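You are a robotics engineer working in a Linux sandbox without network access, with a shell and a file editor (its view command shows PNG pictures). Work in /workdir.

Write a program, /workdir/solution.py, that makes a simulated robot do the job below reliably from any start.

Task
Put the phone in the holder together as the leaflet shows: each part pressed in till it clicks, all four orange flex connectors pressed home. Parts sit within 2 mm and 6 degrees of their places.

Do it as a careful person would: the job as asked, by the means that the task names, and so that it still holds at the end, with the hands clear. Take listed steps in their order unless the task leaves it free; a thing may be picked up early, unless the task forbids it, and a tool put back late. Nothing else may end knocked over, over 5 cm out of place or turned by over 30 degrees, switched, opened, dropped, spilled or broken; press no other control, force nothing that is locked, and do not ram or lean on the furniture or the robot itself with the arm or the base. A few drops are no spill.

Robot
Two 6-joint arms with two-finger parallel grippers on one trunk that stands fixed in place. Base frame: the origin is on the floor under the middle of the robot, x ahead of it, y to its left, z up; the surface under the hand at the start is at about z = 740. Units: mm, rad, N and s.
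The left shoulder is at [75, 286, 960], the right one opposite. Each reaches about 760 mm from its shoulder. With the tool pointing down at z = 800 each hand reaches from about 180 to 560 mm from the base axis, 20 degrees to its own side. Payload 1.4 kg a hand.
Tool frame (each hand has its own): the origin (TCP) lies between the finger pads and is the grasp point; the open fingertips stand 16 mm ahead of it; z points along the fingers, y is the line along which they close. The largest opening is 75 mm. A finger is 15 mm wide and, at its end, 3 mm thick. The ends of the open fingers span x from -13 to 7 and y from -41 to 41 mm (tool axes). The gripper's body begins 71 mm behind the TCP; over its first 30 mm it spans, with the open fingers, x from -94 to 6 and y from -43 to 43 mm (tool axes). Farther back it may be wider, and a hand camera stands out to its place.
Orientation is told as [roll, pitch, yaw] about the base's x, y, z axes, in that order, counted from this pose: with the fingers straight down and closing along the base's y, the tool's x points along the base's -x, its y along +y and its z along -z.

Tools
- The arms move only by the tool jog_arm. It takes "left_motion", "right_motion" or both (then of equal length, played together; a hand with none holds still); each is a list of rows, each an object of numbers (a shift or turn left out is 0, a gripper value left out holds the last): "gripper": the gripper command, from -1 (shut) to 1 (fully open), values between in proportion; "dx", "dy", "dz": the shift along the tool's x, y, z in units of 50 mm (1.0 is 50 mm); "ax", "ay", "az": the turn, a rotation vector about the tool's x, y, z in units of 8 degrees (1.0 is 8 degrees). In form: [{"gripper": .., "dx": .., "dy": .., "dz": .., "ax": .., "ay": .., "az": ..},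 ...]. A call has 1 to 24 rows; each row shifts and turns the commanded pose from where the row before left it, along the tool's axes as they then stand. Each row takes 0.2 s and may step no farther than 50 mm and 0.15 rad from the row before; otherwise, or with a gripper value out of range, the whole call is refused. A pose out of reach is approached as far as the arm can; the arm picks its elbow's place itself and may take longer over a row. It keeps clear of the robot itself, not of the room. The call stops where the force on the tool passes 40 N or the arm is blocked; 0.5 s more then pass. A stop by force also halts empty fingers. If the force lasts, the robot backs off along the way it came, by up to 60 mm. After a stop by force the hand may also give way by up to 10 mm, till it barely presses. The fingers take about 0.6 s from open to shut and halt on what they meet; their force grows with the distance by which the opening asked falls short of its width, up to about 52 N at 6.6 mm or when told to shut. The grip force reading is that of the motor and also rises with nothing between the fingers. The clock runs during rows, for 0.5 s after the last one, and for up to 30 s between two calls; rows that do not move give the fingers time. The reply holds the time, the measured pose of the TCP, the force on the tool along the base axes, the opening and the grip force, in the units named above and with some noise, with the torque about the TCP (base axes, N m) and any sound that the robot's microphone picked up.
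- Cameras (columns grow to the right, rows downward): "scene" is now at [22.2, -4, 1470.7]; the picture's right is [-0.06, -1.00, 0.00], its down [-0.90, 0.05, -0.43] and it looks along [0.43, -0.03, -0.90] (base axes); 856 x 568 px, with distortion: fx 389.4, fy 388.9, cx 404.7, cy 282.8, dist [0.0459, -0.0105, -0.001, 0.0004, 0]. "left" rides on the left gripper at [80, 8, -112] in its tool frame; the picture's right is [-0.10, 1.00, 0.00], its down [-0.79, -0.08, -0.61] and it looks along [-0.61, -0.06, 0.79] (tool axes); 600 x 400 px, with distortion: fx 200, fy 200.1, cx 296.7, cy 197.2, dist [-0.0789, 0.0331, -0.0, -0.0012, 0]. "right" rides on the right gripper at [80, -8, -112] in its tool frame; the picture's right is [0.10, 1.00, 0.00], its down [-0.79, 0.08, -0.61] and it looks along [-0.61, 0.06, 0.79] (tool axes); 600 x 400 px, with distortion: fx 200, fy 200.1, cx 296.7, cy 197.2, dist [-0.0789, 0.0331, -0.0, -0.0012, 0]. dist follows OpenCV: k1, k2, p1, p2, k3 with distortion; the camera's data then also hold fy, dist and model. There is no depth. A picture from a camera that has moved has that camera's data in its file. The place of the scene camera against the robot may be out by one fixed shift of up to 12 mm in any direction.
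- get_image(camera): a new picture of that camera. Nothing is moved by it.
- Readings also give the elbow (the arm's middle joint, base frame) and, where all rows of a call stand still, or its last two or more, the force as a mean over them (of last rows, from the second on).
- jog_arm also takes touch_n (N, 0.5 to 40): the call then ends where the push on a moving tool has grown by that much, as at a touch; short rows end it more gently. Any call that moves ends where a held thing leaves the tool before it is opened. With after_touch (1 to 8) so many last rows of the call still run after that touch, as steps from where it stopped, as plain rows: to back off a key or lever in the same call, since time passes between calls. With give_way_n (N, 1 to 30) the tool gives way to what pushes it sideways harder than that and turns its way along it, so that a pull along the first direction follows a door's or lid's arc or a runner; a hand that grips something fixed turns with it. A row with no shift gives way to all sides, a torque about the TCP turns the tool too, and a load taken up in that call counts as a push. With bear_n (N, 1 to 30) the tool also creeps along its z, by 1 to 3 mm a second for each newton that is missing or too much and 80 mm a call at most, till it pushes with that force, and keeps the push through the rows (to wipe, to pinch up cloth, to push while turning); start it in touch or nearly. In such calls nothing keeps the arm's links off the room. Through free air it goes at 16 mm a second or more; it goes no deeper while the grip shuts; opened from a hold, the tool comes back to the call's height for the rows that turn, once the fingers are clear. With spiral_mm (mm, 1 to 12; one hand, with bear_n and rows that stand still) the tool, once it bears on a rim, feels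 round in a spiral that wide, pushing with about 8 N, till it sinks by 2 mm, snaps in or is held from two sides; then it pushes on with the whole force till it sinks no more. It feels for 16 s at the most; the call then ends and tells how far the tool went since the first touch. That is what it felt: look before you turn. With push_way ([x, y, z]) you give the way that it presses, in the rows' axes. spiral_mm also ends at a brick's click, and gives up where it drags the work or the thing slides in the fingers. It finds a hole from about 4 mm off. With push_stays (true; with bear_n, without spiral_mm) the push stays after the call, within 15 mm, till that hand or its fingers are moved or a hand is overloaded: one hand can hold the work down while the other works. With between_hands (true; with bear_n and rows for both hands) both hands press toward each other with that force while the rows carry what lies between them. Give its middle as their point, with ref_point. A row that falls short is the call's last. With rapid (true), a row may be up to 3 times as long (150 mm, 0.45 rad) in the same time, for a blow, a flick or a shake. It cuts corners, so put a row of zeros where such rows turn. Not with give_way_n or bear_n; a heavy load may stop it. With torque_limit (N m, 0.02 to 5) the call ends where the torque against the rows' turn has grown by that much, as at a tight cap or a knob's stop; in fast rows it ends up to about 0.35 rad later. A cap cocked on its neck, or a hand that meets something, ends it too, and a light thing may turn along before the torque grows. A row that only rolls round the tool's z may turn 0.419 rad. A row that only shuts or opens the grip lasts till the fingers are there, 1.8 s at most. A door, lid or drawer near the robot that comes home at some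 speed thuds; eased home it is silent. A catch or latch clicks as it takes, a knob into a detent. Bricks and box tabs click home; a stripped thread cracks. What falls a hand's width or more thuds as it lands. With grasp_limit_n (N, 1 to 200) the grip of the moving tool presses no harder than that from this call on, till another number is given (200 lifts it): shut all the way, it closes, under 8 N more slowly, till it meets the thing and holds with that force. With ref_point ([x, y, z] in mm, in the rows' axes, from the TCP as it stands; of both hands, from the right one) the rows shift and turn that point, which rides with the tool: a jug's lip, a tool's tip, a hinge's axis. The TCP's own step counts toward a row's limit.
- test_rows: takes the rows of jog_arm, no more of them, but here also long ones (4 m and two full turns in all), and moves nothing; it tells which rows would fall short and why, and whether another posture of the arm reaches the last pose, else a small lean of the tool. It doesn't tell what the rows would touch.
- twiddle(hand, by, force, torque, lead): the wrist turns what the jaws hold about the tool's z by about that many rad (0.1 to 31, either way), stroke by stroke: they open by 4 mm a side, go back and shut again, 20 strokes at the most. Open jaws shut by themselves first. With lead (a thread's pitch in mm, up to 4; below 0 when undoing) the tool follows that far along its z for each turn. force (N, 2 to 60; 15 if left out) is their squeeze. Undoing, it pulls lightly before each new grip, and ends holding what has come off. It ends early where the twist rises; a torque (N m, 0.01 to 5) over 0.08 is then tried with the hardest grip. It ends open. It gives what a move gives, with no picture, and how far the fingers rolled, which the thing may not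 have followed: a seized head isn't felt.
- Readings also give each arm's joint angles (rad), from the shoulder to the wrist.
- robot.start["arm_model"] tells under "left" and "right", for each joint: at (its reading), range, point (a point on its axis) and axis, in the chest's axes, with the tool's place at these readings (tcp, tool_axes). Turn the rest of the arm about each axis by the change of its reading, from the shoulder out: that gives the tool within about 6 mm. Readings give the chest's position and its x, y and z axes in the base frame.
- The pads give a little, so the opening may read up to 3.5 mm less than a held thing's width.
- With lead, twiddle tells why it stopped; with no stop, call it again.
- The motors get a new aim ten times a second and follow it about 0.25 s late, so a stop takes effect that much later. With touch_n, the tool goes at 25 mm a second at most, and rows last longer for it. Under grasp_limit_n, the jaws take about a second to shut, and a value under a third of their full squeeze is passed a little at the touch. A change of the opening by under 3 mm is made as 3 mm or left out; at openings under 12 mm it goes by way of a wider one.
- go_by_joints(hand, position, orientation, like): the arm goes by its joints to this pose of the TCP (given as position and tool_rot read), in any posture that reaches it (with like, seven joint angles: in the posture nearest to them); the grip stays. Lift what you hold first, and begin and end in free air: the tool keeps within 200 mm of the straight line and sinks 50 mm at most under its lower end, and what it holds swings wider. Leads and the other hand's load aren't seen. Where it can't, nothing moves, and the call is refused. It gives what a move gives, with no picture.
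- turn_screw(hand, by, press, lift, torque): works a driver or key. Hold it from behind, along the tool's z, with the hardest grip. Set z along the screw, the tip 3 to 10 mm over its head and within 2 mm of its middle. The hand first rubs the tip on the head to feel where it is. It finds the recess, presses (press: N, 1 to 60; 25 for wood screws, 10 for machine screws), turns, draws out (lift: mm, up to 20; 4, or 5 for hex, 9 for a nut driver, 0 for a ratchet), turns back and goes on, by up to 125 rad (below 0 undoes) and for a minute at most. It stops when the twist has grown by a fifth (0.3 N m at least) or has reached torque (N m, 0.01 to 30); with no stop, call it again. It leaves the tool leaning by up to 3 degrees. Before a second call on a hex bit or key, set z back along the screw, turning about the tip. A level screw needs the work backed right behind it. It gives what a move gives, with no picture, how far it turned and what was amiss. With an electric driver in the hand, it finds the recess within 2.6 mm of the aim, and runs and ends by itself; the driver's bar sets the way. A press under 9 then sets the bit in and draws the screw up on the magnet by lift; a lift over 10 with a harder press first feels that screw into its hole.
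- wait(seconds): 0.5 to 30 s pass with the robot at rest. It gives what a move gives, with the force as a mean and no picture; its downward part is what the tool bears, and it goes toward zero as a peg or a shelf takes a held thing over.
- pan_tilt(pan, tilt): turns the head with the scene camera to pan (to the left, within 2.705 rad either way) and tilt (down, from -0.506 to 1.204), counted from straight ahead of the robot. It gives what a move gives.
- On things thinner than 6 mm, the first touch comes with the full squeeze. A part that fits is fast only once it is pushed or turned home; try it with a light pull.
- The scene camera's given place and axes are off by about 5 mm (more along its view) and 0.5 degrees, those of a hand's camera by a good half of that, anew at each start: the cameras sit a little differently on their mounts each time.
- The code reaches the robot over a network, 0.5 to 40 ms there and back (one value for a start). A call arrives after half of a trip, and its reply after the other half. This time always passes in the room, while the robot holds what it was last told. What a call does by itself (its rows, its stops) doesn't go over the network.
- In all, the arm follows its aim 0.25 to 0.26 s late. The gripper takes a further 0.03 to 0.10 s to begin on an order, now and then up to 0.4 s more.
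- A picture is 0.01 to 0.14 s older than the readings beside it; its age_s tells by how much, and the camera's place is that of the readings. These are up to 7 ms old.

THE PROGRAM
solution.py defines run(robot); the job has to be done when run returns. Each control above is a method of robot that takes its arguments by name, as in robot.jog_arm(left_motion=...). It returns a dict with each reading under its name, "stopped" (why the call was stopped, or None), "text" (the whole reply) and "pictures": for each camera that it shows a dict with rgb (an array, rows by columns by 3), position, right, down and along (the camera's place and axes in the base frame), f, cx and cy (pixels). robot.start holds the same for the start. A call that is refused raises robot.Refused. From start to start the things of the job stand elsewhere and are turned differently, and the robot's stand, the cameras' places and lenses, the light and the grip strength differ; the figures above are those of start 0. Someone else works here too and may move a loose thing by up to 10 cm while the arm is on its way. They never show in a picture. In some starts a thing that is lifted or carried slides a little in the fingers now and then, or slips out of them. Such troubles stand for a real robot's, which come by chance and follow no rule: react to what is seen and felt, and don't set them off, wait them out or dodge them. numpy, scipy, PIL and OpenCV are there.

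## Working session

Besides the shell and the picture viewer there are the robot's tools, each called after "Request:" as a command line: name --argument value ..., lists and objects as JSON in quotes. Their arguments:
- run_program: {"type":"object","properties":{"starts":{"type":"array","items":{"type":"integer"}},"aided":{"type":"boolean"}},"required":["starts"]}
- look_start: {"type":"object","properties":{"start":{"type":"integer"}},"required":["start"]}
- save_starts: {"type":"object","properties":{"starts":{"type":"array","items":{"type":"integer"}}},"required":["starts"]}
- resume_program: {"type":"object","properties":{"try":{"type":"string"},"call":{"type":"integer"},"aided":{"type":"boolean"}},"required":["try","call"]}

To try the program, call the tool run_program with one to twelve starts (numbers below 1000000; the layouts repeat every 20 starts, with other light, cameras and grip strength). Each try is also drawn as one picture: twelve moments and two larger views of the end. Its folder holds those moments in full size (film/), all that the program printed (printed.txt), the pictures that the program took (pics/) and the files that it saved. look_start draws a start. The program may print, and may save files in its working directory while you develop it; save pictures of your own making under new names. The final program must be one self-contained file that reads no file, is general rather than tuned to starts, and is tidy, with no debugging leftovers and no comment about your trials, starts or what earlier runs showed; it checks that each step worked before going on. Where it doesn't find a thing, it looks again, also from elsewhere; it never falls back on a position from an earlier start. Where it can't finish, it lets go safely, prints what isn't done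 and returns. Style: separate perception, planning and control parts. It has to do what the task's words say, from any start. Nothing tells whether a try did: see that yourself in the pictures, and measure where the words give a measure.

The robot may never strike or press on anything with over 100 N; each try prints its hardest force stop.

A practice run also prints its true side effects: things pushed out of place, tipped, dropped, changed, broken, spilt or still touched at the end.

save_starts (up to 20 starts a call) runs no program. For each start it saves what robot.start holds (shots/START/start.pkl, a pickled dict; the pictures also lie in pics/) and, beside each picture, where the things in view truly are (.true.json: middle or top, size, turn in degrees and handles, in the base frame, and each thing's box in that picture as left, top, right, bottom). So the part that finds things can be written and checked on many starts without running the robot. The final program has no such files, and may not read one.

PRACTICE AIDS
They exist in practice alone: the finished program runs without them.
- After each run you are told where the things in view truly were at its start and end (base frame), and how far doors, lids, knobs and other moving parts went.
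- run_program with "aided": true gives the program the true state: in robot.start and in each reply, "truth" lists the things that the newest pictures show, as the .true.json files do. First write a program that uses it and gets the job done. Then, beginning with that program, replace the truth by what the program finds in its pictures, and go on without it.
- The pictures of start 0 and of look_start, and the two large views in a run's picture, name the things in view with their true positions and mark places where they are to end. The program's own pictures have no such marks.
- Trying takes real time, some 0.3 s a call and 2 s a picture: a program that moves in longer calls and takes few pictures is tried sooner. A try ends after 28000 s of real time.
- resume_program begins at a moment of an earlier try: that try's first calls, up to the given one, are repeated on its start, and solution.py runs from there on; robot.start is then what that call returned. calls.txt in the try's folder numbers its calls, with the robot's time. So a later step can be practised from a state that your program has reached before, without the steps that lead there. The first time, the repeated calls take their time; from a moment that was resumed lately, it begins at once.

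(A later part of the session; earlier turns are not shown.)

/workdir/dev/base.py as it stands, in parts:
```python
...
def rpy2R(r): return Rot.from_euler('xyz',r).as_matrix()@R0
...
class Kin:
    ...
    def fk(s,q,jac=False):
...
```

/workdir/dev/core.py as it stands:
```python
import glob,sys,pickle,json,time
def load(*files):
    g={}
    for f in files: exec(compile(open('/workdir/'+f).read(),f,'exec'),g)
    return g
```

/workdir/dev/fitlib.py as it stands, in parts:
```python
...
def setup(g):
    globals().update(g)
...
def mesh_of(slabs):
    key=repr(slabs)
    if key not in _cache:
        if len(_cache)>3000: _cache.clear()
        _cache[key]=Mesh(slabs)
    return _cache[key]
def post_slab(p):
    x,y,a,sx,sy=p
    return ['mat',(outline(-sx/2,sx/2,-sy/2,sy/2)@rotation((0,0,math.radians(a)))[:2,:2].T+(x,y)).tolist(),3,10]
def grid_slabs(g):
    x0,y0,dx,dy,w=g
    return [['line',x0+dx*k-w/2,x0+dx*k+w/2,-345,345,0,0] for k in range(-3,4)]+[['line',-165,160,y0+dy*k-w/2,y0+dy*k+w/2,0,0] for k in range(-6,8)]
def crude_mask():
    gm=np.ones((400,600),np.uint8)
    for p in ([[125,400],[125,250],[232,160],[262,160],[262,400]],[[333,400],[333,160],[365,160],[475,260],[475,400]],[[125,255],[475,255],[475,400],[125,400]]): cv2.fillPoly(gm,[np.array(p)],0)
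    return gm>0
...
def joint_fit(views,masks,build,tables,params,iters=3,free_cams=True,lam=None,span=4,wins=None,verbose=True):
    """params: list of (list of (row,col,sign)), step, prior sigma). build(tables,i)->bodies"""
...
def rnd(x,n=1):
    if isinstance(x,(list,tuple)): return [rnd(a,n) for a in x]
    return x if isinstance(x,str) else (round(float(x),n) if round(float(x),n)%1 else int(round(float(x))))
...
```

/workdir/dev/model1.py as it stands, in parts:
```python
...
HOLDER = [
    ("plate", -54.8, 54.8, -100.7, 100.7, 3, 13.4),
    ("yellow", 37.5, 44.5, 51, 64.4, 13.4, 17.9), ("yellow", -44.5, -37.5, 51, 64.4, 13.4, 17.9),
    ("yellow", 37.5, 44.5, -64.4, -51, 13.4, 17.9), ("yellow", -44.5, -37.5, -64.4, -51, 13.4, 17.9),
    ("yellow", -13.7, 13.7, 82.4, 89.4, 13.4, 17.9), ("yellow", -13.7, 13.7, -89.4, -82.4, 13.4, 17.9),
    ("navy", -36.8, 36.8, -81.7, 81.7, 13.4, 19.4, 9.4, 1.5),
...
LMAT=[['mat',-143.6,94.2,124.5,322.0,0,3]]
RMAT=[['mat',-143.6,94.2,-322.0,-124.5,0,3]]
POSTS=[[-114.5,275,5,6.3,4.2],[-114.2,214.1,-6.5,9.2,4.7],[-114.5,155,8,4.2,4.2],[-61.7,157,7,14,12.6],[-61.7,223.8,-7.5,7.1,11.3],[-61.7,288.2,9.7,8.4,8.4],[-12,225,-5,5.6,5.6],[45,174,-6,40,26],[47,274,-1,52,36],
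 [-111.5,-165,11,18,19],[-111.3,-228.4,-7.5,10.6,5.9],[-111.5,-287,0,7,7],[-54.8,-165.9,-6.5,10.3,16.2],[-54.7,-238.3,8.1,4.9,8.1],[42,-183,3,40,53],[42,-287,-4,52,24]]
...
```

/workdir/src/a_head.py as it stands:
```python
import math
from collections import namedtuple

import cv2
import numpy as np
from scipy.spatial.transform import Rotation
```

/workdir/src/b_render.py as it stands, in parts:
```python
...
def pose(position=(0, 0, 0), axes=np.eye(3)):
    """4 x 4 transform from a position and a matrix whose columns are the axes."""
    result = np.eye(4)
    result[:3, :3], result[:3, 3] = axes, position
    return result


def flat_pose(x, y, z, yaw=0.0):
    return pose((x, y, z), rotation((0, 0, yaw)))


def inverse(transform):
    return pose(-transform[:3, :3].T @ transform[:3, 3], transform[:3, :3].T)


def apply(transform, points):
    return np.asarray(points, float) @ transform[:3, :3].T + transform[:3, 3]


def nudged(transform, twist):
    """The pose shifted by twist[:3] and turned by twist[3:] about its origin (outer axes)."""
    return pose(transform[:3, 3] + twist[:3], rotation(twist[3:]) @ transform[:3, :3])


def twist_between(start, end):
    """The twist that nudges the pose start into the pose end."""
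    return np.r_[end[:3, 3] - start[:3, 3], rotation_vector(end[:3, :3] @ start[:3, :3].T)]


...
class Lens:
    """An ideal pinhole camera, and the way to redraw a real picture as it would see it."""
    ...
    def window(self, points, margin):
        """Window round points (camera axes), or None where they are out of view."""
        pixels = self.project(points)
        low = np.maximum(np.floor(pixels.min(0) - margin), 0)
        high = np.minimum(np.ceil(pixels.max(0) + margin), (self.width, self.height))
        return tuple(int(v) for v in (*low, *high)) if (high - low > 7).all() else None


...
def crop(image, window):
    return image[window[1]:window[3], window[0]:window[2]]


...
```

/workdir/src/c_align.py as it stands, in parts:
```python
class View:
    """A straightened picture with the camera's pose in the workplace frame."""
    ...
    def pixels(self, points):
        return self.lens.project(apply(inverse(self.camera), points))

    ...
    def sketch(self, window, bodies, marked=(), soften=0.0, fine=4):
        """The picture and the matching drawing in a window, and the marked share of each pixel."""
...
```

```bash
cd /workdir/dev && cat > arm3.py <<'E'
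from fitlib import *
g=load('src/a_head.py','dev/model1.py','src/b_render.py','src/c_align.py','dev/base.py'); globals().update(g); setup(g)
log,_=pickle.load(open('/workdir/dev/set6.pkl','rb')); res=pickle.load(open('/workdir/dev/cams2.pkl','rb'))
st=pickle.load(open('/workdir/shots/6/start.pkl','rb')); S,m=pickle.load(open('fing.pkl','rb'))
np.set_printoptions(linewidth=200,suppress=True)
for side in ('left','right'):
  K=Kin(st['arm_model'][side]); D=[];B=[];I=[];Q=[]
  for i,l in enumerate(log):
        if l['side']!=side: continue
        s=l['state']; q=np.array(s[side+'_joint angles'])[[0,1,3,4,5,6]]; p=np.array(s[side+'_position']); R=rpy2R(s[side+'_tool_rot'])
        pf,Rf,J=K.fk(q,True)
        pic=l['pic']; u,_,vt=np.linalg.svd(np.array([pic['right'],pic['down'],pic['along']]).T); rc=pose(pic['position'],u@vt)
        mount=nudged(inverse(pose(p,R))@rc,m[side])
        tool=pose((376,150,740))@res[i][0]@inverse(mount)
        e=twist_between(pose(p,R),tool)
        com=p+R@np.array([-30,0,-130]); Jc=(J[2]+np.cross(J[3:].T,com-p)[:,2])/300
        Z=np.zeros((3,3)); E=np.eye(3)
        D.append(dict(off=J*0.04,sag=J*Jc*0.04,base=np.r_[E,Z]*15,tool=np.r_[R,Z]*2,toolrot=np.r_[Z,R]*0.02,baserot=np.r_[np.cross(E,p-(400,0,760)).T,E]*0.02,gain=J*(q-[0,.6,1.8,.6,1.57,0])*0.02,
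           rot=np.r_[Z,E]*0.03, pure=np.r_[np.zeros((3,6)),J[3:]]*0.04))
        B.append(e);I.append(i);Q.append(np.r_[q,Jc])
  B=np.array(B); w=np.array([1/.5]*3+[1/.004]*3)
  for names in ('off base','off sag base','off sag base tool','off sag base toolrot','off sag base baserot','off sag base gain','off sag base rot','off sag base pure','off sag base tool toolrot baserot gain'):
    A=np.array([np.hstack([d[n] for n in names.split()]) for d in D]); ok=np.ones(len(A),bool)
    for it in range(4):
        M=(A[ok]*w[:,None]).reshape(-1,A.shape[2]); y=(B[ok]*w).ravel(); x=np.linalg.solve(M.T@M+np.eye(M.shape[1]),M.T@y)
        r=B-A@x; ok=np.linalg.norm(r*w,axis=1)<8
    print(side,names,ok.sum(),'rms',(r[ok].std(0)*[1,1,1,1e3,1e3,1e3]).round(2),'\n    ',x.round(2))
E
python arm3.py
```

```text
left off base 59 rms [1.16 0.82 0.7  5.89 3.85 3.29] 
     [ 0.13 -0.31  0.87  0.78  0.04 -0.36  1.29  0.03  0.15]
left off sag base 60 rms [0.83 0.83 0.58 5.61 4.58 3.72] 
     [ 0.07 -0.92  0.66  1.02  0.03 -0.41  0.   -0.32 -0.16 -0.95 -2.16 -0.02  1.26 -0.04 -0.09]
left off sag base tool 60 rms [0.82 0.74 0.6  5.73 4.4  3.73] 
     [ 0.05 -0.86  0.62  1.02  0.03 -0.43  0.   -0.31 -0.17 -0.63 -1.86 -0.02  1.28 -0.03 -0.16  0.17 -0.28 -0.77]
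left off sag base toolrot 60 rms [0.81 0.78 0.67 4.36 3.89 3.79] 
     [ 0.06 -0.43  0.38  1.05  0.09 -0.11  0.   -0.12 -0.38 -0.82 -1.79 -0.02  1.26 -0.04  0.09  0.17 -0.42  0.6 ]
left off sag base baserot 60 rms [0.76 0.8  0.49 2.82 4.04 3.74] 
     [ 0.03  0.12  0.2   1.04  0.   -0.43  0.   -0.09 -0.35 -0.97 -2.64 -0.    1.32 -0.08  0.48 -0.13 -1.02 -0.02]
left off sag base gain 60 rms [0.66 0.79 0.56 5.34 4.44 3.85] 
     [ 0.04 -0.14  0.37  1.    0.03 -0.43  0.    0.24 -0.42 -0.88 -1.81 -0.02  1.17 -0.08 -0.04 -0.21  0.49 -0.26 -0.22 -0.34 -0.35]
left off sag base rot 60 rms [0.82 0.8  0.7  3.15 3.68 3.68] 
     [ 0.08 -0.23  0.42  1.02  0.03 -0.5   0.   -0.04 -0.33 -0.72 -2.49 -0.01  1.28 -0.04  0.18 -0.1  -0.38  0.14]
left off sag base pure 60 rms [0.83 0.77 0.63 5.67 4.07 3.7 ] 
     [ 0.09 -0.45  0.44  1.02  0.11 -0.15  0.   -0.12 -0.34 -0.79 -2.36 -0.02  1.27 -0.03  0.08 -0.12 -0.06 -0.06 -0.06 -0.11 -0.36]
left off sag base tool toolrot baserot gain 60 rms [0.48 0.65 0.41 2.27 3.22 3.54] 
     [-0.1   1.08  0.18  1.08 -0.02 -0.38  0.    0.65 -0.37 -0.8   0.29 -0.    1.28 -0.16  0.3  -0.26 -0.28 -1.5   0.07 -0.46  0.26 -0.05 -0.78 -0.1  -0.05  0.43 -0.56 -0.16 -0.75 -0.13]
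right off base 26 rms [1.16 1.09 0.7  3.67 4.58 3.51] 
     [ 0.16  0.19  0.21  0.66  0.49  0.26  0.68 -0.02  0.09]
right off sag base 26 rms [0.67 0.86 0.6  4.08 4.24 3.44] 
     [ 0.15  0.02 -0.31  0.62  0.5   0.26  0.    0.07 -1.01 -0.52 -1.72 -0.02  0.76  0.07 -0.03]
right off sag base tool 27 rms [0.67 0.87 0.69 4.07 4.29 3.58] 
     [ 0.11  0.12 -0.22  0.47  0.5   0.22  0.    0.08 -0.96 -0.11 -1.56 -0.02  0.83 -0.06  0.06  0.8   1.17 -0.47]
right off sag base toolrot 27 rms [0.7  0.95 0.7  3.62 4.5  3.16] 
     [ 0.08  0.24 -0.36  0.68  0.45  1.2   0.    0.12 -1.01 -0.3  -1.75 -0.    0.76  0.03  0.11 -0.17 -0.36 -1.95]
right off sag base baserot 27 rms [0.67 0.81 0.49 4.29 4.4  3.23] 
     [ 0.07  1.15 -0.47  0.68  0.31  0.29  0.    0.12 -0.78 -0.77 -2.63  0.01  0.96  0.23  0.98  0.81 -1.47  0.09]
right off sag base gain 27 rms [0.56 0.73 0.64 3.82 3.92 4.62] 
     [ 0.47  0.38 -0.49  0.77  0.57  0.36  0.    0.23 -0.81 -0.13  0.47 -0.01  0.65 -0.06 -0.03 -0.82  0.16 -0.21 -0.48 -0.71 -0.22]
right off sag base rot 26 rms [0.64 0.79 0.66 3.57 3.86 3.24] 
     [ 0.16  0.61 -0.53  0.58  0.41  0.16  0.    0.3  -1.23 -0.19 -2.1  -0.01  0.81  0.07  0.25  0.14 -0.3  -0.18]
right off sag base pure 27 rms [0.66 0.91 0.74 3.72 3.83 3.56] 
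     [ 0.13  0.45 -0.47  0.83  0.76  1.38  0.    0.2  -1.1  -0.21 -2.06 -0.01  0.78  0.13  0.19 -0.14 -0.14 -0.14 -0.14 -0.31 -1.27]
right off sag base tool toolrot baserot gain 27 rms [0.54 0.61 0.45 3.21 3.63 3.47] 
     [ 0.11  0.66  0.08  0.66  0.3   0.39  0.    0.2  -0.32  0.24  0.08  0.01  0.88  0.13  0.35  0.34  0.59 -0.95  0.09 -0.21 -0.02  0.23 -0.76  0.31 -0.36 -0.18 -0.58 -0.68 -0.49 -0.26]
```

```bash
cd /workdir/dev
cat > pc1.py <<'E'
from fitlib import *
g=load('src/a_head.py','dev/model1.py','src/b_render.py','src/c_align.py','dev/base.py'); globals().update(g); setup(g)
log,_=pickle.load(open('/workdir/dev/set6.pkl','rb')); res=pickle.load(open('/workdir/dev/cams2.pkl','rb'))
T={}
for l in log[17:29]+log[74:]:
    for t in l.get('truth') or []:
        if 'tilt' in t: T.setdefault(t['name'],t)
lens=Lens(log[0]['pic']); lens.blur=0.6
views=[View(lens,l['pic']['rgb'],res[i][0],crude_mask()) for i,l in enumerate(log)]
def ortho(P,half,sel,px,power=8):
    xs=np.arange(half[0],-half[0],-px); ys=np.arange(half[1],-half[1],-px); X,Y=np.meshgrid(xs,ys,indexing='ij')
    pts=apply(P,np.dstack([X,Y,0*X])); acc=0;W=1e-30
    for i in sel:
        v=views[i]; d=v.camera[:3,3]-P[:3,3]; dist=np.linalg.norm(d)
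        if (inverse(v.camera)@P)[2,3]<20: continue
        uv=np.float32(v.pixels(pts)); ok=cv2.remap(v.usable,uv[...,0],uv[...,1],cv2.INTER_LINEAR)>0.99
        w=ok*(100/dist*(d[2]/dist)**1.5)**power; acc=acc+w[...,None]*cv2.remap(v.image,uv[...,0],uv[...,1],cv2.INTER_CUBIC); W=W+w
    return acc/W[...,None]
def part_pose(n,z=None):
    t=T[n]; return flat_pose(t['centre'][0]-376,t['centre'][1]-150,(t['foot_top_z'][0] if z is None else z)-740,math.radians(t['yaw']+90))
def tick(im,half,px,step):
    im=np.uint8(np.clip(im,0,255)).copy(); h,w=im.shape[:2]
    for k in range(-int(half[0]),int(half[0])+1):
        v=int(round((half[0]-k)/px)); cv2.line(im,(0,v),(10 if k%step==0 else 4,v),(255,0,0) if k==0 else (0,0,0))
    for k in range(-int(half[1]),int(half[1])+1):
        u=int(round((half[1]-k)/px)); cv2.line(im,(u,0),(u,10 if k%step==0 else 4),(255,0,0) if k==0 else (0,0,0))
    return im
if __name__=='__main__':
    tiles=[]
    for n in ['light sensor','selfie camera','earpiece','wide-angle camera','main camera','tin shield','copper shield','brass shield','vibration motor','earphone jack','loudspeaker','port board']:
        t=T[n]; print(n,t['centre'],t['yaw'],t['size'],t['foot_top_z'])
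        P=part_pose(n,t['foot_top_z'][1]-(2 if n=='port board' else 0)); h=(15,15); px=30/380
        tiles.append(tick(ortho(P,h,list(range(17,29))+list(range(47,71)),px),h,px,5)[:380,:380])
    cv2.imwrite('/tmp/a.png',np.vstack([np.hstack(tiles[i:i+4]) for i in (0,4,8)])[...,::-1])
E
python pc1.py
```

```text
light sensor [261.0, 425.0, 752.0] -85.0 [6.0, 9.0, 3.0] [750.0, 753.0]
selfie camera [261.0, 305.0, 752.0] -82.0 [6.0, 6.0, 3.0] [750.0, 753.0]
earpiece [264.0, 396.0, 745.0] -96.0 [6.0, 13.0, 3.0] [743.0, 746.0]
wide-angle camera [364.0, 375.0, 752.0] -95.0 [8.0, 8.0, 4.0] [750.0, 754.0]
main camera [355.0, 318.0, 745.0] -89.0 [12.0, 12.0, 4.0] [743.0, 747.0]
tin shield [331.0, 423.0, 744.0] -83.0 [16.0, 10.0, 2.0] [743.0, 745.0]
copper shield [312.0, 304.0, 751.0] -83.0 [18.0, 20.0, 2.0] [750.0, 752.0]
brass shield [306.0, -59.0, 744.0] -95.0 [9.0, 15.0, 2.0] [743.0, 745.0]
vibration motor [264.0, -137.0, 752.0] -90.0 [10.0, 10.0, 3.0] [750.0, 753.0]
earphone jack [346.0, -134.0, 745.0] -82.0 [12.0, 6.0, 4.0] [743.0, 747.0]
loudspeaker [360.0, -50.0, 745.0] -104.0 [23.0, 15.0, 4.0] [743.0, 747.0]
port board [264.0, -13.0, 752.0] -85.0 [27.0, 26.0, 4.0] [750.0, 754.0]
```

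View /tmp/a.png

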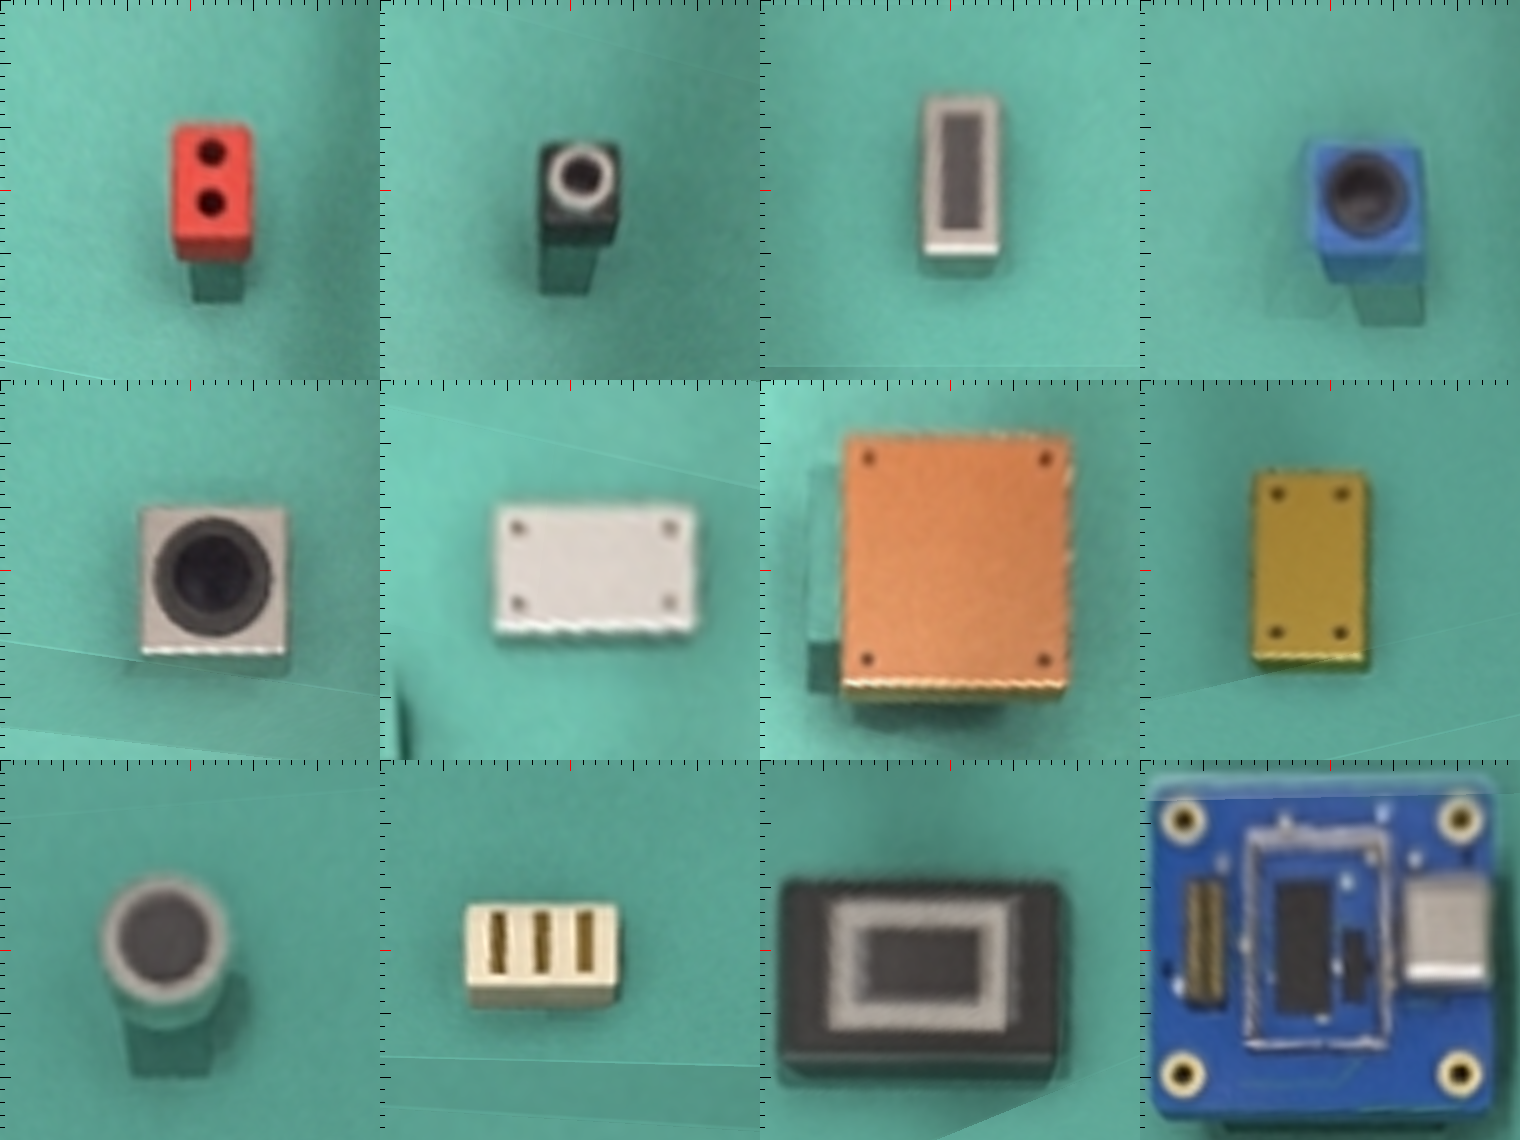

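```bash
cd /workdir/dev && cat > resc.py <<'E'
from fitlib import *
g=load('src/a_head.py','dev/model1.py','src/b_render.py','src/c_align.py'); globals().update(g); setup(g)
s=1.0055
def sc(x): return x if isinstance(x,str) else [sc(a) for a in x] if isinstance(x,(list,tuple)) else x*s
out=open('model1.py').read().split('FLOOR = ')[0]
H=rnd(sc(HOLDER),2)
for r in H:
    if r[0]=='plate': r[5]=3
out+=f"FLOOR={round(16.7*s,2)}\nHOLDER={H}\n"
out+=f"LMAT={[['mat']+rnd(sc(LMAT[0][1:5]),2)+[0,3]]}\nRMAT={[['mat']+rnd(sc(RMAT[0][1:5]),2)+[0,3]]}\n"
out+=f"POSTS={[rnd([p[0]*s,p[1]*s,p[2],p[3],p[4]],2) for p in POSTS]}\nGRID=[[-10.2,-10.39,50,50,0.8]]\n"
open('model2.py','w').write(out)
res=pickle.load(open('cams2.pkl','rb'))
pickle.dump([(pose(c[:3,3]*s,c[:3,:3]),H) for c,H in res],open('cams3.pkl','wb'))
E
python resc.py; sed -i 's/model1.py/model2.py/; s/cams2.pkl/cams3.pkl/' pc1.py; cat > pc2.py <<'E'
from pc1 import *
tiles=[]
for n,h,dz,sel in [('logic board',(33,23),1,None),('camera cover',(41,30),2,None),('pouch battery',(33,45),5,[23,24,25,26,27,28]+list(range(82,90))),('speaker cover',(41,21),2,None)]:
    t=T[n]; print(n,t['centre'],t['yaw'],t['size'],t['foot_top_z'])
    P=part_pose(n,t['foot_top_z'][0]+dz); px=0.085 if n=='logic board' else 0.11
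    if n=='pouch battery': sel=list(range(59,71)); t2=[t for t in log[65]['truth'] if t['name']==n]; print(t2); T[n]=t2[0]; P=part_pose(n,t2[0]['foot_top_z'][1])
    tiles.append(tick(ortho(P,h,sel or list(range(17,29))+list(range(47,71)),px,power=12),h,px,5))
tiles=[np.pad(t,((0,780-t.shape[0]),(0,0),(0,0))) for t in tiles]
cv2.imwrite('/tmp/a.png',np.hstack([tiles[0],tiles[1],tiles[3]])[...,::-1]); cv2.imwrite('/tmp/b.png',tiles[2][:600,:,::-1])
E
python pc2.py
```

```text
logic board [421.0, 320.0, 751.0] -94.0 [37.0, 58.0, 2.0] [750.0, 752.0]
camera cover [434.0, 425.0, 750.0] -90.0 [52.0, 74.0, 2.0] [749.0, 751.0]
pouch battery [418.0, -33.0, 752.0] -87.0 [76.0, 58.0, 5.0] [750.0, 755.0]
[{'name': 'pouch battery', 'centre': [418.0, -33.0, 752.0], 'size': [76.0, 58.0, 5.0], 'yaw': -87.0, 'tilt': 0, 'foot_top_z': [750.0, 755.0]}]
speaker cover [418.0, -137.0, 750.0] -94.0 [34.0, 74.0, 2.0] [749.0, 751.0]
```

View /tmp/a.png

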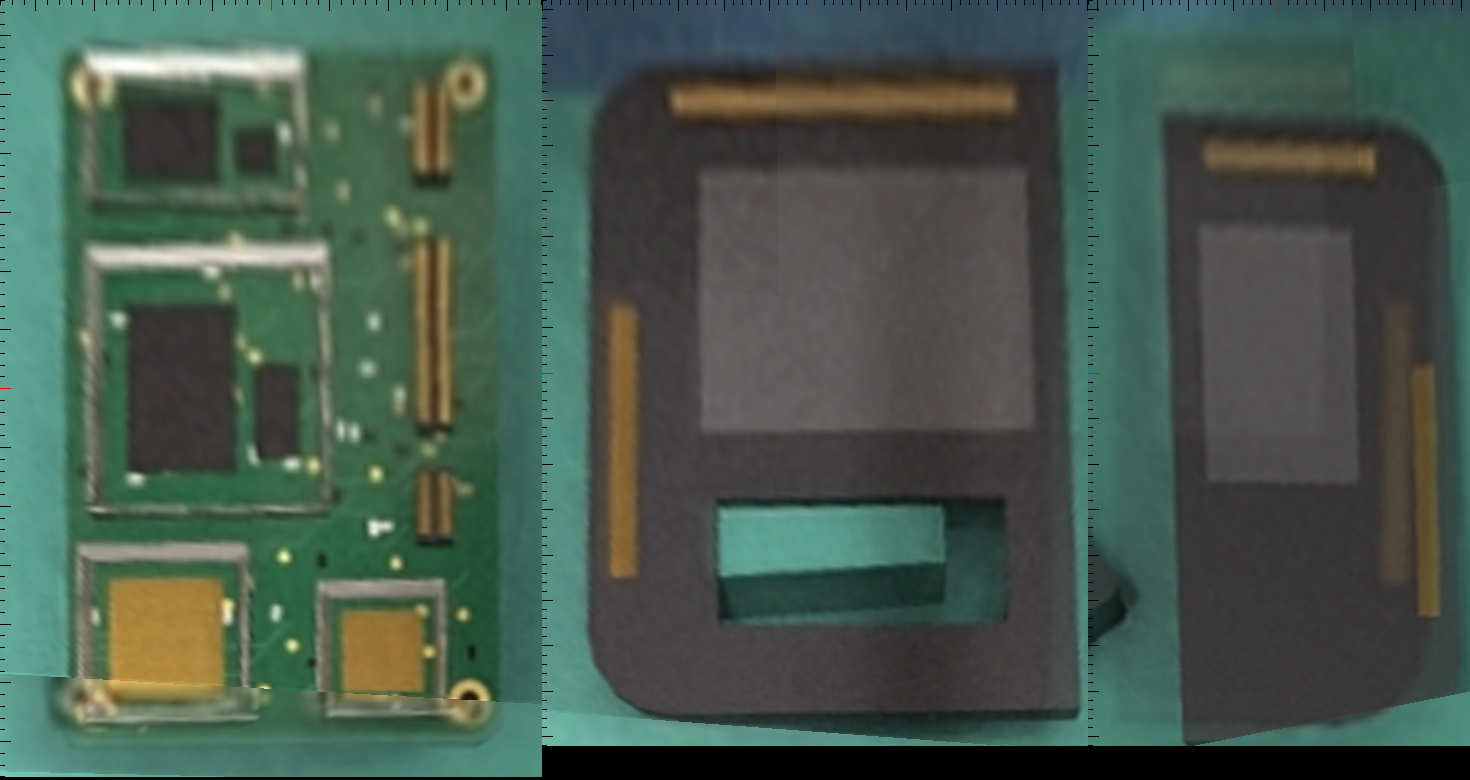

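View /tmp/b.png

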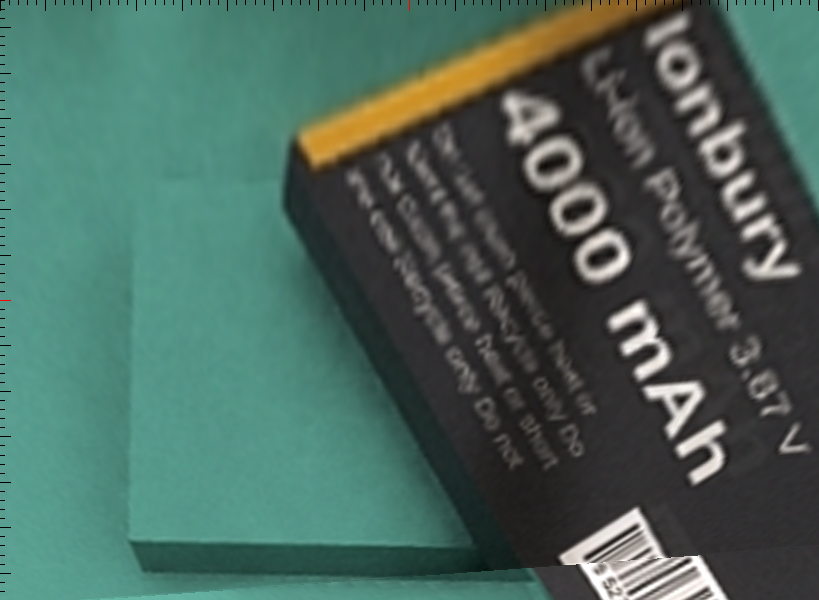

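```bash
cd /workdir/dev && cat > parts0.py <<'E'
PALETTE.update(red=(225,75,68), blue=(52,100,180), ring=(165,158,152), lens=(24,22,26), tin=(215,205,198), copper=(215,130,75),
    brass=(175,142,52), ivory=(225,212,185), olive=(120,95,38), gold=(190,145,55), pcb=(35,105,62), coal=(66,62,64), ash=(104,98,100),
    tape=(170,115,40), body=(175,165,160), spot=(110,85,60))
# centred slabs: colour, cx, cy, sx, sy, z0, z1, radius, wall
P0={
'light sensor':[['red',0,0,9,6,0,3,0,0],['lens',2,0,2.2,2.2,3,3,9,0],['lens',-2,0,2.2,2.2,3,3,9,0]],
'selfie camera':[['dark',0,0,6,6,0,2.2,0,0],['ring',0,0,5.2,5.2,2.2,3,9,0],['lens',0,0,3.2,3.2,3,3,9,0]],
'earpiece':[['body',0,0,13,6,0,3,0,0],['grey',0,0,9.1,3.2,3,3,0,0]],
'wide-angle camera':[['blue',0,0,8,8,0,3,0,0],['dark',0,0,6.6,6.6,3,4,9,0],['lens',0,0,4,4,4,4,9,0]],
'main camera':[['body',0,0,12,12,0,3,0,0],['dark',0,0,9.4,9.4,3,4,9,0],['lens',0,0,6,6,4,4,9,0]],
'tin shield':[['tin',0,0,10,16,0,2,0,0]]+[['spot',3*a,6*b,1,1,2,2,0,0] for a in(1,-1) for b in(1,-1)],
'copper shield':[['copper',0,0,20,18,0,2,0,0]]+[['spot',8*a,7*b,1,1,2,2,0,0] for a in(1,-1) for b in(1,-1)],
'brass shield':[['brass',0,0,15,9,0,2,0,0]]+[['spot',5.5*a,2.5*b,1,1,2,2,0,0] for a in(1,-1) for b in(1,-1)],
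'vibration motor':[['ring',0,0,10,10,0,3,9,0],['grey',0,0,7,7,3,3,9,0]],
'earphone jack':[['ivory',0,0,6,12,0,4,0,0]]+[['olive',0,3.4*b,4.8,1.3,4,4,0,0] for b in(1,0,-1)],
'loudspeaker':[['dark',0,0,15,23,0,4,0,0],['ring',0,0,10.3,14.3,4,4,0,0],['grey',0,0,5.7,9.5,4,4,0,0]],
'port board':[['blue',0,0,26,27,0,1,0,0]]+[r for a in(1,-1) for b in(1,-1) for r in (['ivory',10*a,11*b,3.6,3.6,1,1,9,0],['lens',10*a,11*b,1.7,1.7,1,1,9,0])]+
   [['steel',0,0,16.8,10.8,1,2.2,0,0.5],['dark',0,1.5,10.5,4.3,1,1.3,0,0],['dark',-1.5,-2.6,5.5,2,1,1.3,0,0],['olive',0,9.3,10,3,1,2,0,0],['body',0,-10,8.5,6.8,1,4,0,0]],
'logic board':[['pcb',0,0,58,37,0,1,0,0]]+[r for a in(1,-1) for b in(1,-1) for r in (['gold',26.4*a,15.9*b,3.8,3.8,1,1,9,0],['lens',26.4*a,15.9*b,1.7,1.7,1,1,9,0])]+
   [['steel',21.7,7.2,11.8,17.8,1,2.2,0,0.5],['steel',0.7,5.9,21.8,19.8,1,2.2,0,0.5],['steel',-20.5,9.7,13.8,13.8,1,2.2,0,0.5],['steel',-21.7,-8.7,9.8,9.8,1,2.2,0,0.5],
    ['gold',-20.5,9.7,9.7,9.7,1,1,0,0],['gold',-21.7,-8.7,6.7,6.7,1,1,0,0],
    ['dark',21.7,9.4,6.8,8,1,1.3,0,0],['dark',20.8,2.2,3.8,3.5,1,1.3,0,0],['dark',0.5,8.5,14,9,1,1.3,0,0],['dark',-1.3,0.4,8,3.7,1,1.3,0,0],
    ['gold',22.5,-12.9,8,3,1,2,0,0],['gold',5.2,-12.9,16,3,1,2,0,0],['gold',-9.4,-12.9,6,3,1,2,0,0],
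    ['lens',22.5,-12.9,8,1,2,2,0,0],['lens',5.2,-12.9,16,1,2,2,0,0],['lens',-9.4,-12.9,6,1,2,2,0,0]],
'pouch battery':[['dark',0,0,58,76,0,5,0,0],['yellow',0,36,58,4,5,5,0,0]],
}
def slabs_of(rows):
    return [(c,x-sx/2,x+sx/2,y-sy/2,y+sy/2,z0,z1,r,w) for c,x,y,sx,sy,z0,z1,r,w in rows]
E
cat > fit7.py <<'E'
from pc1 import *
exec(open('parts0.py').read())
names=[n for n in P0 if n!='pouch battery']
static=[Body(mesh_of(s),pose()) for s in (HOLDER,LMAT+RMAT,grid_slabs(GRID[0]))]
out={}
for n in (sys.argv[1:] or names):
    rows=P0[n]; t=T[n]; pp=[t['centre'][0]-376,t['centre'][1]-150,t['foot_top_z'][0]-740,t['yaw']+90]
    post=min(POSTS,key=lambda p:math.hypot(p[0]-pp[0],p[1]-pp[1]))
    R=max(rows[0][3:5])/2+2
    vs=[];wins=[]
    for i in list(range(17,29))+list(range(47,71))+list(range(74,90)):
        v=views[i]; c=np.array([[pp[0]+a*R,pp[1]+b*R,pp[2]+z] for a in(1,-1) for b in(1,-1) for z in(0,4)])
        if np.linalg.norm(v.camera[:3,3]-pp[:3])>200 or (apply(inverse(v.camera),c)[:,2]<25).any(): continue
        w=v.window(c,5)
        if w is None or crop(v.usable,w).mean()<0.8: continue
        vs.append(v); wins.append(w)
    build=lambda i: static[1:2]+[Body(mesh_of([post_slab(post)]),pose()),Body(mesh_of(slabs_of(rows)),flat_pose(*pp[:3],math.radians(pp[3])))]
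    params=[([(pp,0,1)],0.25,2),([(pp,1,1)],0.25,2),([(pp,3,1)],1,2)]
    joint_fit(vs,[v.usable for v in vs],build,None,params,iters=4,free_cams=False,wins=wins,verbose=False)
    params+=[([(pp,2,1)],0.25,0.4),([(post,0,1)],0.25,1),([(post,1,1)],0.25,1),([(post,2,1)],1,3),([(post,3,1)],0.3,1),([(post,4,1)],0.3,1)]
    sym=len(rows)<6
    for k,r in enumerate(rows):
        if r[0]=='spot' or (r[0] in('ivory','gold','lens') and not sym and r[7]): continue
        if not sym and k: params+=[([(r,1,1)],0.2,1),([(r,2,1)],0.2,1)]
        params+=[([(r,3,1),(r,4,1)],0.3,0.6)] if r[7] else [([(r,3,1)],0.3,0.6),([(r,4,1)],0.3,0.6)]
    levels=sorted({r[6] for r in rows})
    for z in levels: params.append(([(r,c,1) for r in rows for c in(5,6) if r[c]==z],0.15,0.4))
    sd=joint_fit(vs,[v.usable for v in vs],build,None,params,iters=5,free_cams=False,wins=wins,verbose=False)
    print(n,len(vs),rnd(pp,2),'truth',t['centre'][0]-376,t['centre'][1]-150,t['yaw']+90,'post',rnd(post,1)); print('   ',rnd([r for r in rows if r[0]!='spot' and not (len(rows)>6 and r[7])],2),flush=True)
    k=int(np.argmax([(w[2]-w[0])*(w[3]-w[1]) for w in wins])); k2=int(np.argsort([(w[2]-w[0])*(w[3]-w[1]) for w in wins])[len(wins)//2])
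    out[n]=(rows,pp,post,[vs[j].sketch(wins[j],build(j))[:2] for j in(k,k2)])
pickle.dump(out,open('parts_fit.pkl','wb'))
tiles=[np.vstack([cv2.resize(x,(125,125),interpolation=cv2.INTER_CUBIC) for p in o[3] for x in p]) for o in out.values()]
cv2.imwrite('/tmp/a.png',np.hstack(tiles)[...,::-1])
E
time python fit7.py
```

```text
light sensor 6 [-114.92, 274.88, 10.72, 4.5] truth -115.0 275.0 5.0 post [-114.8, 274.9, 4.1, 6, 5.1]
    [['red', 0, 0, 8.72, 6.1, 0, 2.91, 0, 0], ['lens', 2, 0, 2.08, 2.08, 2.91, 2.91, 9, 0], ['lens', -2, 0, 2.11, 2.11, 2.91, 2.91, 9, 0]]
selfie camera 9 [-114.73, 155.08, 10.25, 7.79] truth -115.0 155.0 8.0 post [-114.7, 155.1, 8.9, 4.5, 4.7]
    [['dark', 0, 0, 6.1, 6.11, 0, 2.58, 0, 0], ['ring', 0, 0, 5.32, 5.32, 2.58, 3.36, 9, 0], ['lens', 0, 0, 2.57, 2.57, 3.36, 3.36, 9, 0]]
earpiece 7 [-111.56, 246.32, 3.13, -6.05] truth -112.0 246.0 -6.0 post [-114.8, 274.9, 4.1, 6, 5.1]
    [['body', 0, 0, 12.74, 5.95, 0, 3.29, 0, 0], ['grey', 0, 0, 9.18, 3.04, 3.29, 3.29, 0, 0]]
wide-angle camera 11 [-12.18, 224.64, 9.88, -5.62] truth -12.0 225.0 -5.0 post [-12.2, 224.6, -7.1, 6, 6.5]
    [['blue', 0, 0, 8.3, 8.12, 0, 3.39, 0, 0], ['dark', 0, 0, 6.38, 6.38, 3.39, 4.22, 9, 0], ['lens', 0, 0, 4.83, 4.83, 4.22, 4.22, 9, 0]]
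main camera 12 [-21.67, 167.16, 3.01, 0.18] truth -21.0 168.0 1.0 post [-62, 157.9, 7, 14, 12.6]
    [['body', 0, 0, 11.74, 11.63, 0, 3.76, 0, 0], ['dark', 0, 0, 9.28, 9.28, 3.76, 4.26, 9, 0], ['lens', 0, 0, 6.01, 6.01, 4.26, 4.26, 9, 0]]
tin shield 9 [-44.97, 272.67, 3.26, 7.14] truth -45.0 273.0 7.0 post [-62.1, 289.5, 9.7, 9.1, 8.4]
    [['tin', 0, 0, 9.7, 15.36, 0, 2.03, 0, 0]]
copper shield 11 [-63.83, 154.49, 10.39, 6.74] truth -64.0 154.0 7.0 post [-61.9, 158.2, 5.4, 14.2, 16.1]
    [['copper', 0, 0, 19.79, 17.78, 0, 2.04, 0, 0]]
brass shield 13 [-70.08, -208.55, 3.28, -5.64] truth -70.0 -209.0 -5.0 post [-55, -239.6, 8.1, 4.9, 8.1]
    [['brass', 0, 0, 14.76, 8.74, 0, 2.17, 0, 0]]
vibration motor 6 [-111.75, -286.51, 10.75, 3.62] truth -112.0 -287.0 0.0 post [-111.8, -287.3, -0.6, 7, 8.9]
    [['ring', 0, 0, 10.28, 10.28, 0, 2.57, 9, 0], ['grey', 0, 0, 7.39, 7.39, 2.57, 2.57, 9, 0]]
earphone jack 12 [-30.13, -283.67, 3.23, 8.08] truth -30.0 -284.0 8.0 post [-55, -239.6, 8.1, 4.9, 8.1]
    [['ivory', 0, 0, 6.23, 11.75, 0, 3.77, 0, 0], ['olive', 0, 3.4, 4.61, 0.52, 3.77, 3.77, 0, 0], ['olive', 0, 0, 4.36, 0.61, 3.77, 3.77, 0, 0], ['olive', 0, -3.4, 4.18, 0.63, 3.77, 3.77, 0, 0]]
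loudspeaker 11 [-16.54, -198.83, 3.31, -14.31] truth -16.0 -200.0 -14.0 post [-55.1, -166.8, -6.5, 10.3, 16.2]
    [['dark', 0, 0, 14.52, 23.42, 0, 3.37, 0, 0], ['ring', 0, 0, 10.02, 14.8, 3.37, 3.37, 0, 0], ['grey', 0, 0, 5.89, 10.19, 3.37, 3.37, 0, 0]]
port board 11 [-111.99, -163.04, 10.21, 4.99] truth -112.0 -163.0 5.0 post [-112.3, -165.9, 9, 19.6, 21.9]
    [['blue', 0, 0, 26.01, 27.32, 0, 1.29, 0, 0], ['steel', -0.08, 0.21, 17.19, 11.17, 1.29, 2.41, 0, 0.5], ['dark', 0.06, 1.52, 10.6, 4.51, 1.29, 1.53, 0, 0], ['dark', -1.46, -2.7, 5.73, 2.06, 1.29, 1.53, 0, 0], ['olive', -0.17, 9.08, 9.66, 3.02, 1.29, 2.52, 0, 0], ['body', -0.04, -10.05, 8.07, 6.54, 1.29, 3.34, 0, 0]]
logic board 8 [44.22, 169.13, 9.56, -3.55] truth 45.0 170.0 -4.0 post [45.5, 174, -3.5, 42.1, 27.2]
    [['pcb', 0, 0, 58.28, 36.74, 0, 1.49, 0, 0], ['steel', 21.77, 7.03, 11.6, 18.28, 1.49, 2.58, 0, 0.5], ['steel', 0.49, 5.98, 21.91, 20.24, 1.49, 2.58, 0, 0.5], ['steel', -20.34, 9.9, 13.59, 14.23, 1.49, 2.58, 0, 0.5], ['steel', -21.69, -8.44, 10.02, 10.71, 1.49, 2.58, 0, 0.5], ['gold', -20.15, 9.96, 9.35, 9.62, 1.49, 1.49, 0, 0], ['gold', -21.75, -8.47, 6.72, 6.88, 1.49, 1.49, 0, 0], ['dark', 21.45, 9.25, 6.53, 7.7, 1.49, 2.61, 0, 0], ['dark', 20.54, 2.06, 3.33, 3.08, 1.49, 2.61, 0, 0], ['dark', 0.41, 8.49, 13.39, 8.52, 1.49, 2.61, 0, 0], ['dark', -1.57, 0.46, 7.13, 3.23, 1.49, 2.61, 0, 0], ['gold', 22.15, -13.15, 6.83, 2.68, 1.49, 2.51, 0, 0], ['gold', 4.69, -13.02, 14.86, 2.6, 1.49, 2.51, 0, 0], ['gold', -9.95, -13.03, 4.87, 2.48, 1.49, 2.51, 0, 0], ['lens', 21.22, -12.98, 8.88, 0.64, 2.51, 2.51, 0, 0], ['lens', 4.51, -12.89, 15.93, 0.6, 2.51, 2.51, 0, 0], ['lens', -10.58, -12.95, 6.35, 0.62, 2.51, 2.51, 0, 0]][ WARN:0@51.950] global loadsave.cpp:1063 imwrite_ Unsupported depth image for selected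 encoder is fallbacked to CV_8U.

real	0m52.413s
user	0m51.356s
sys	0m0.918s
```

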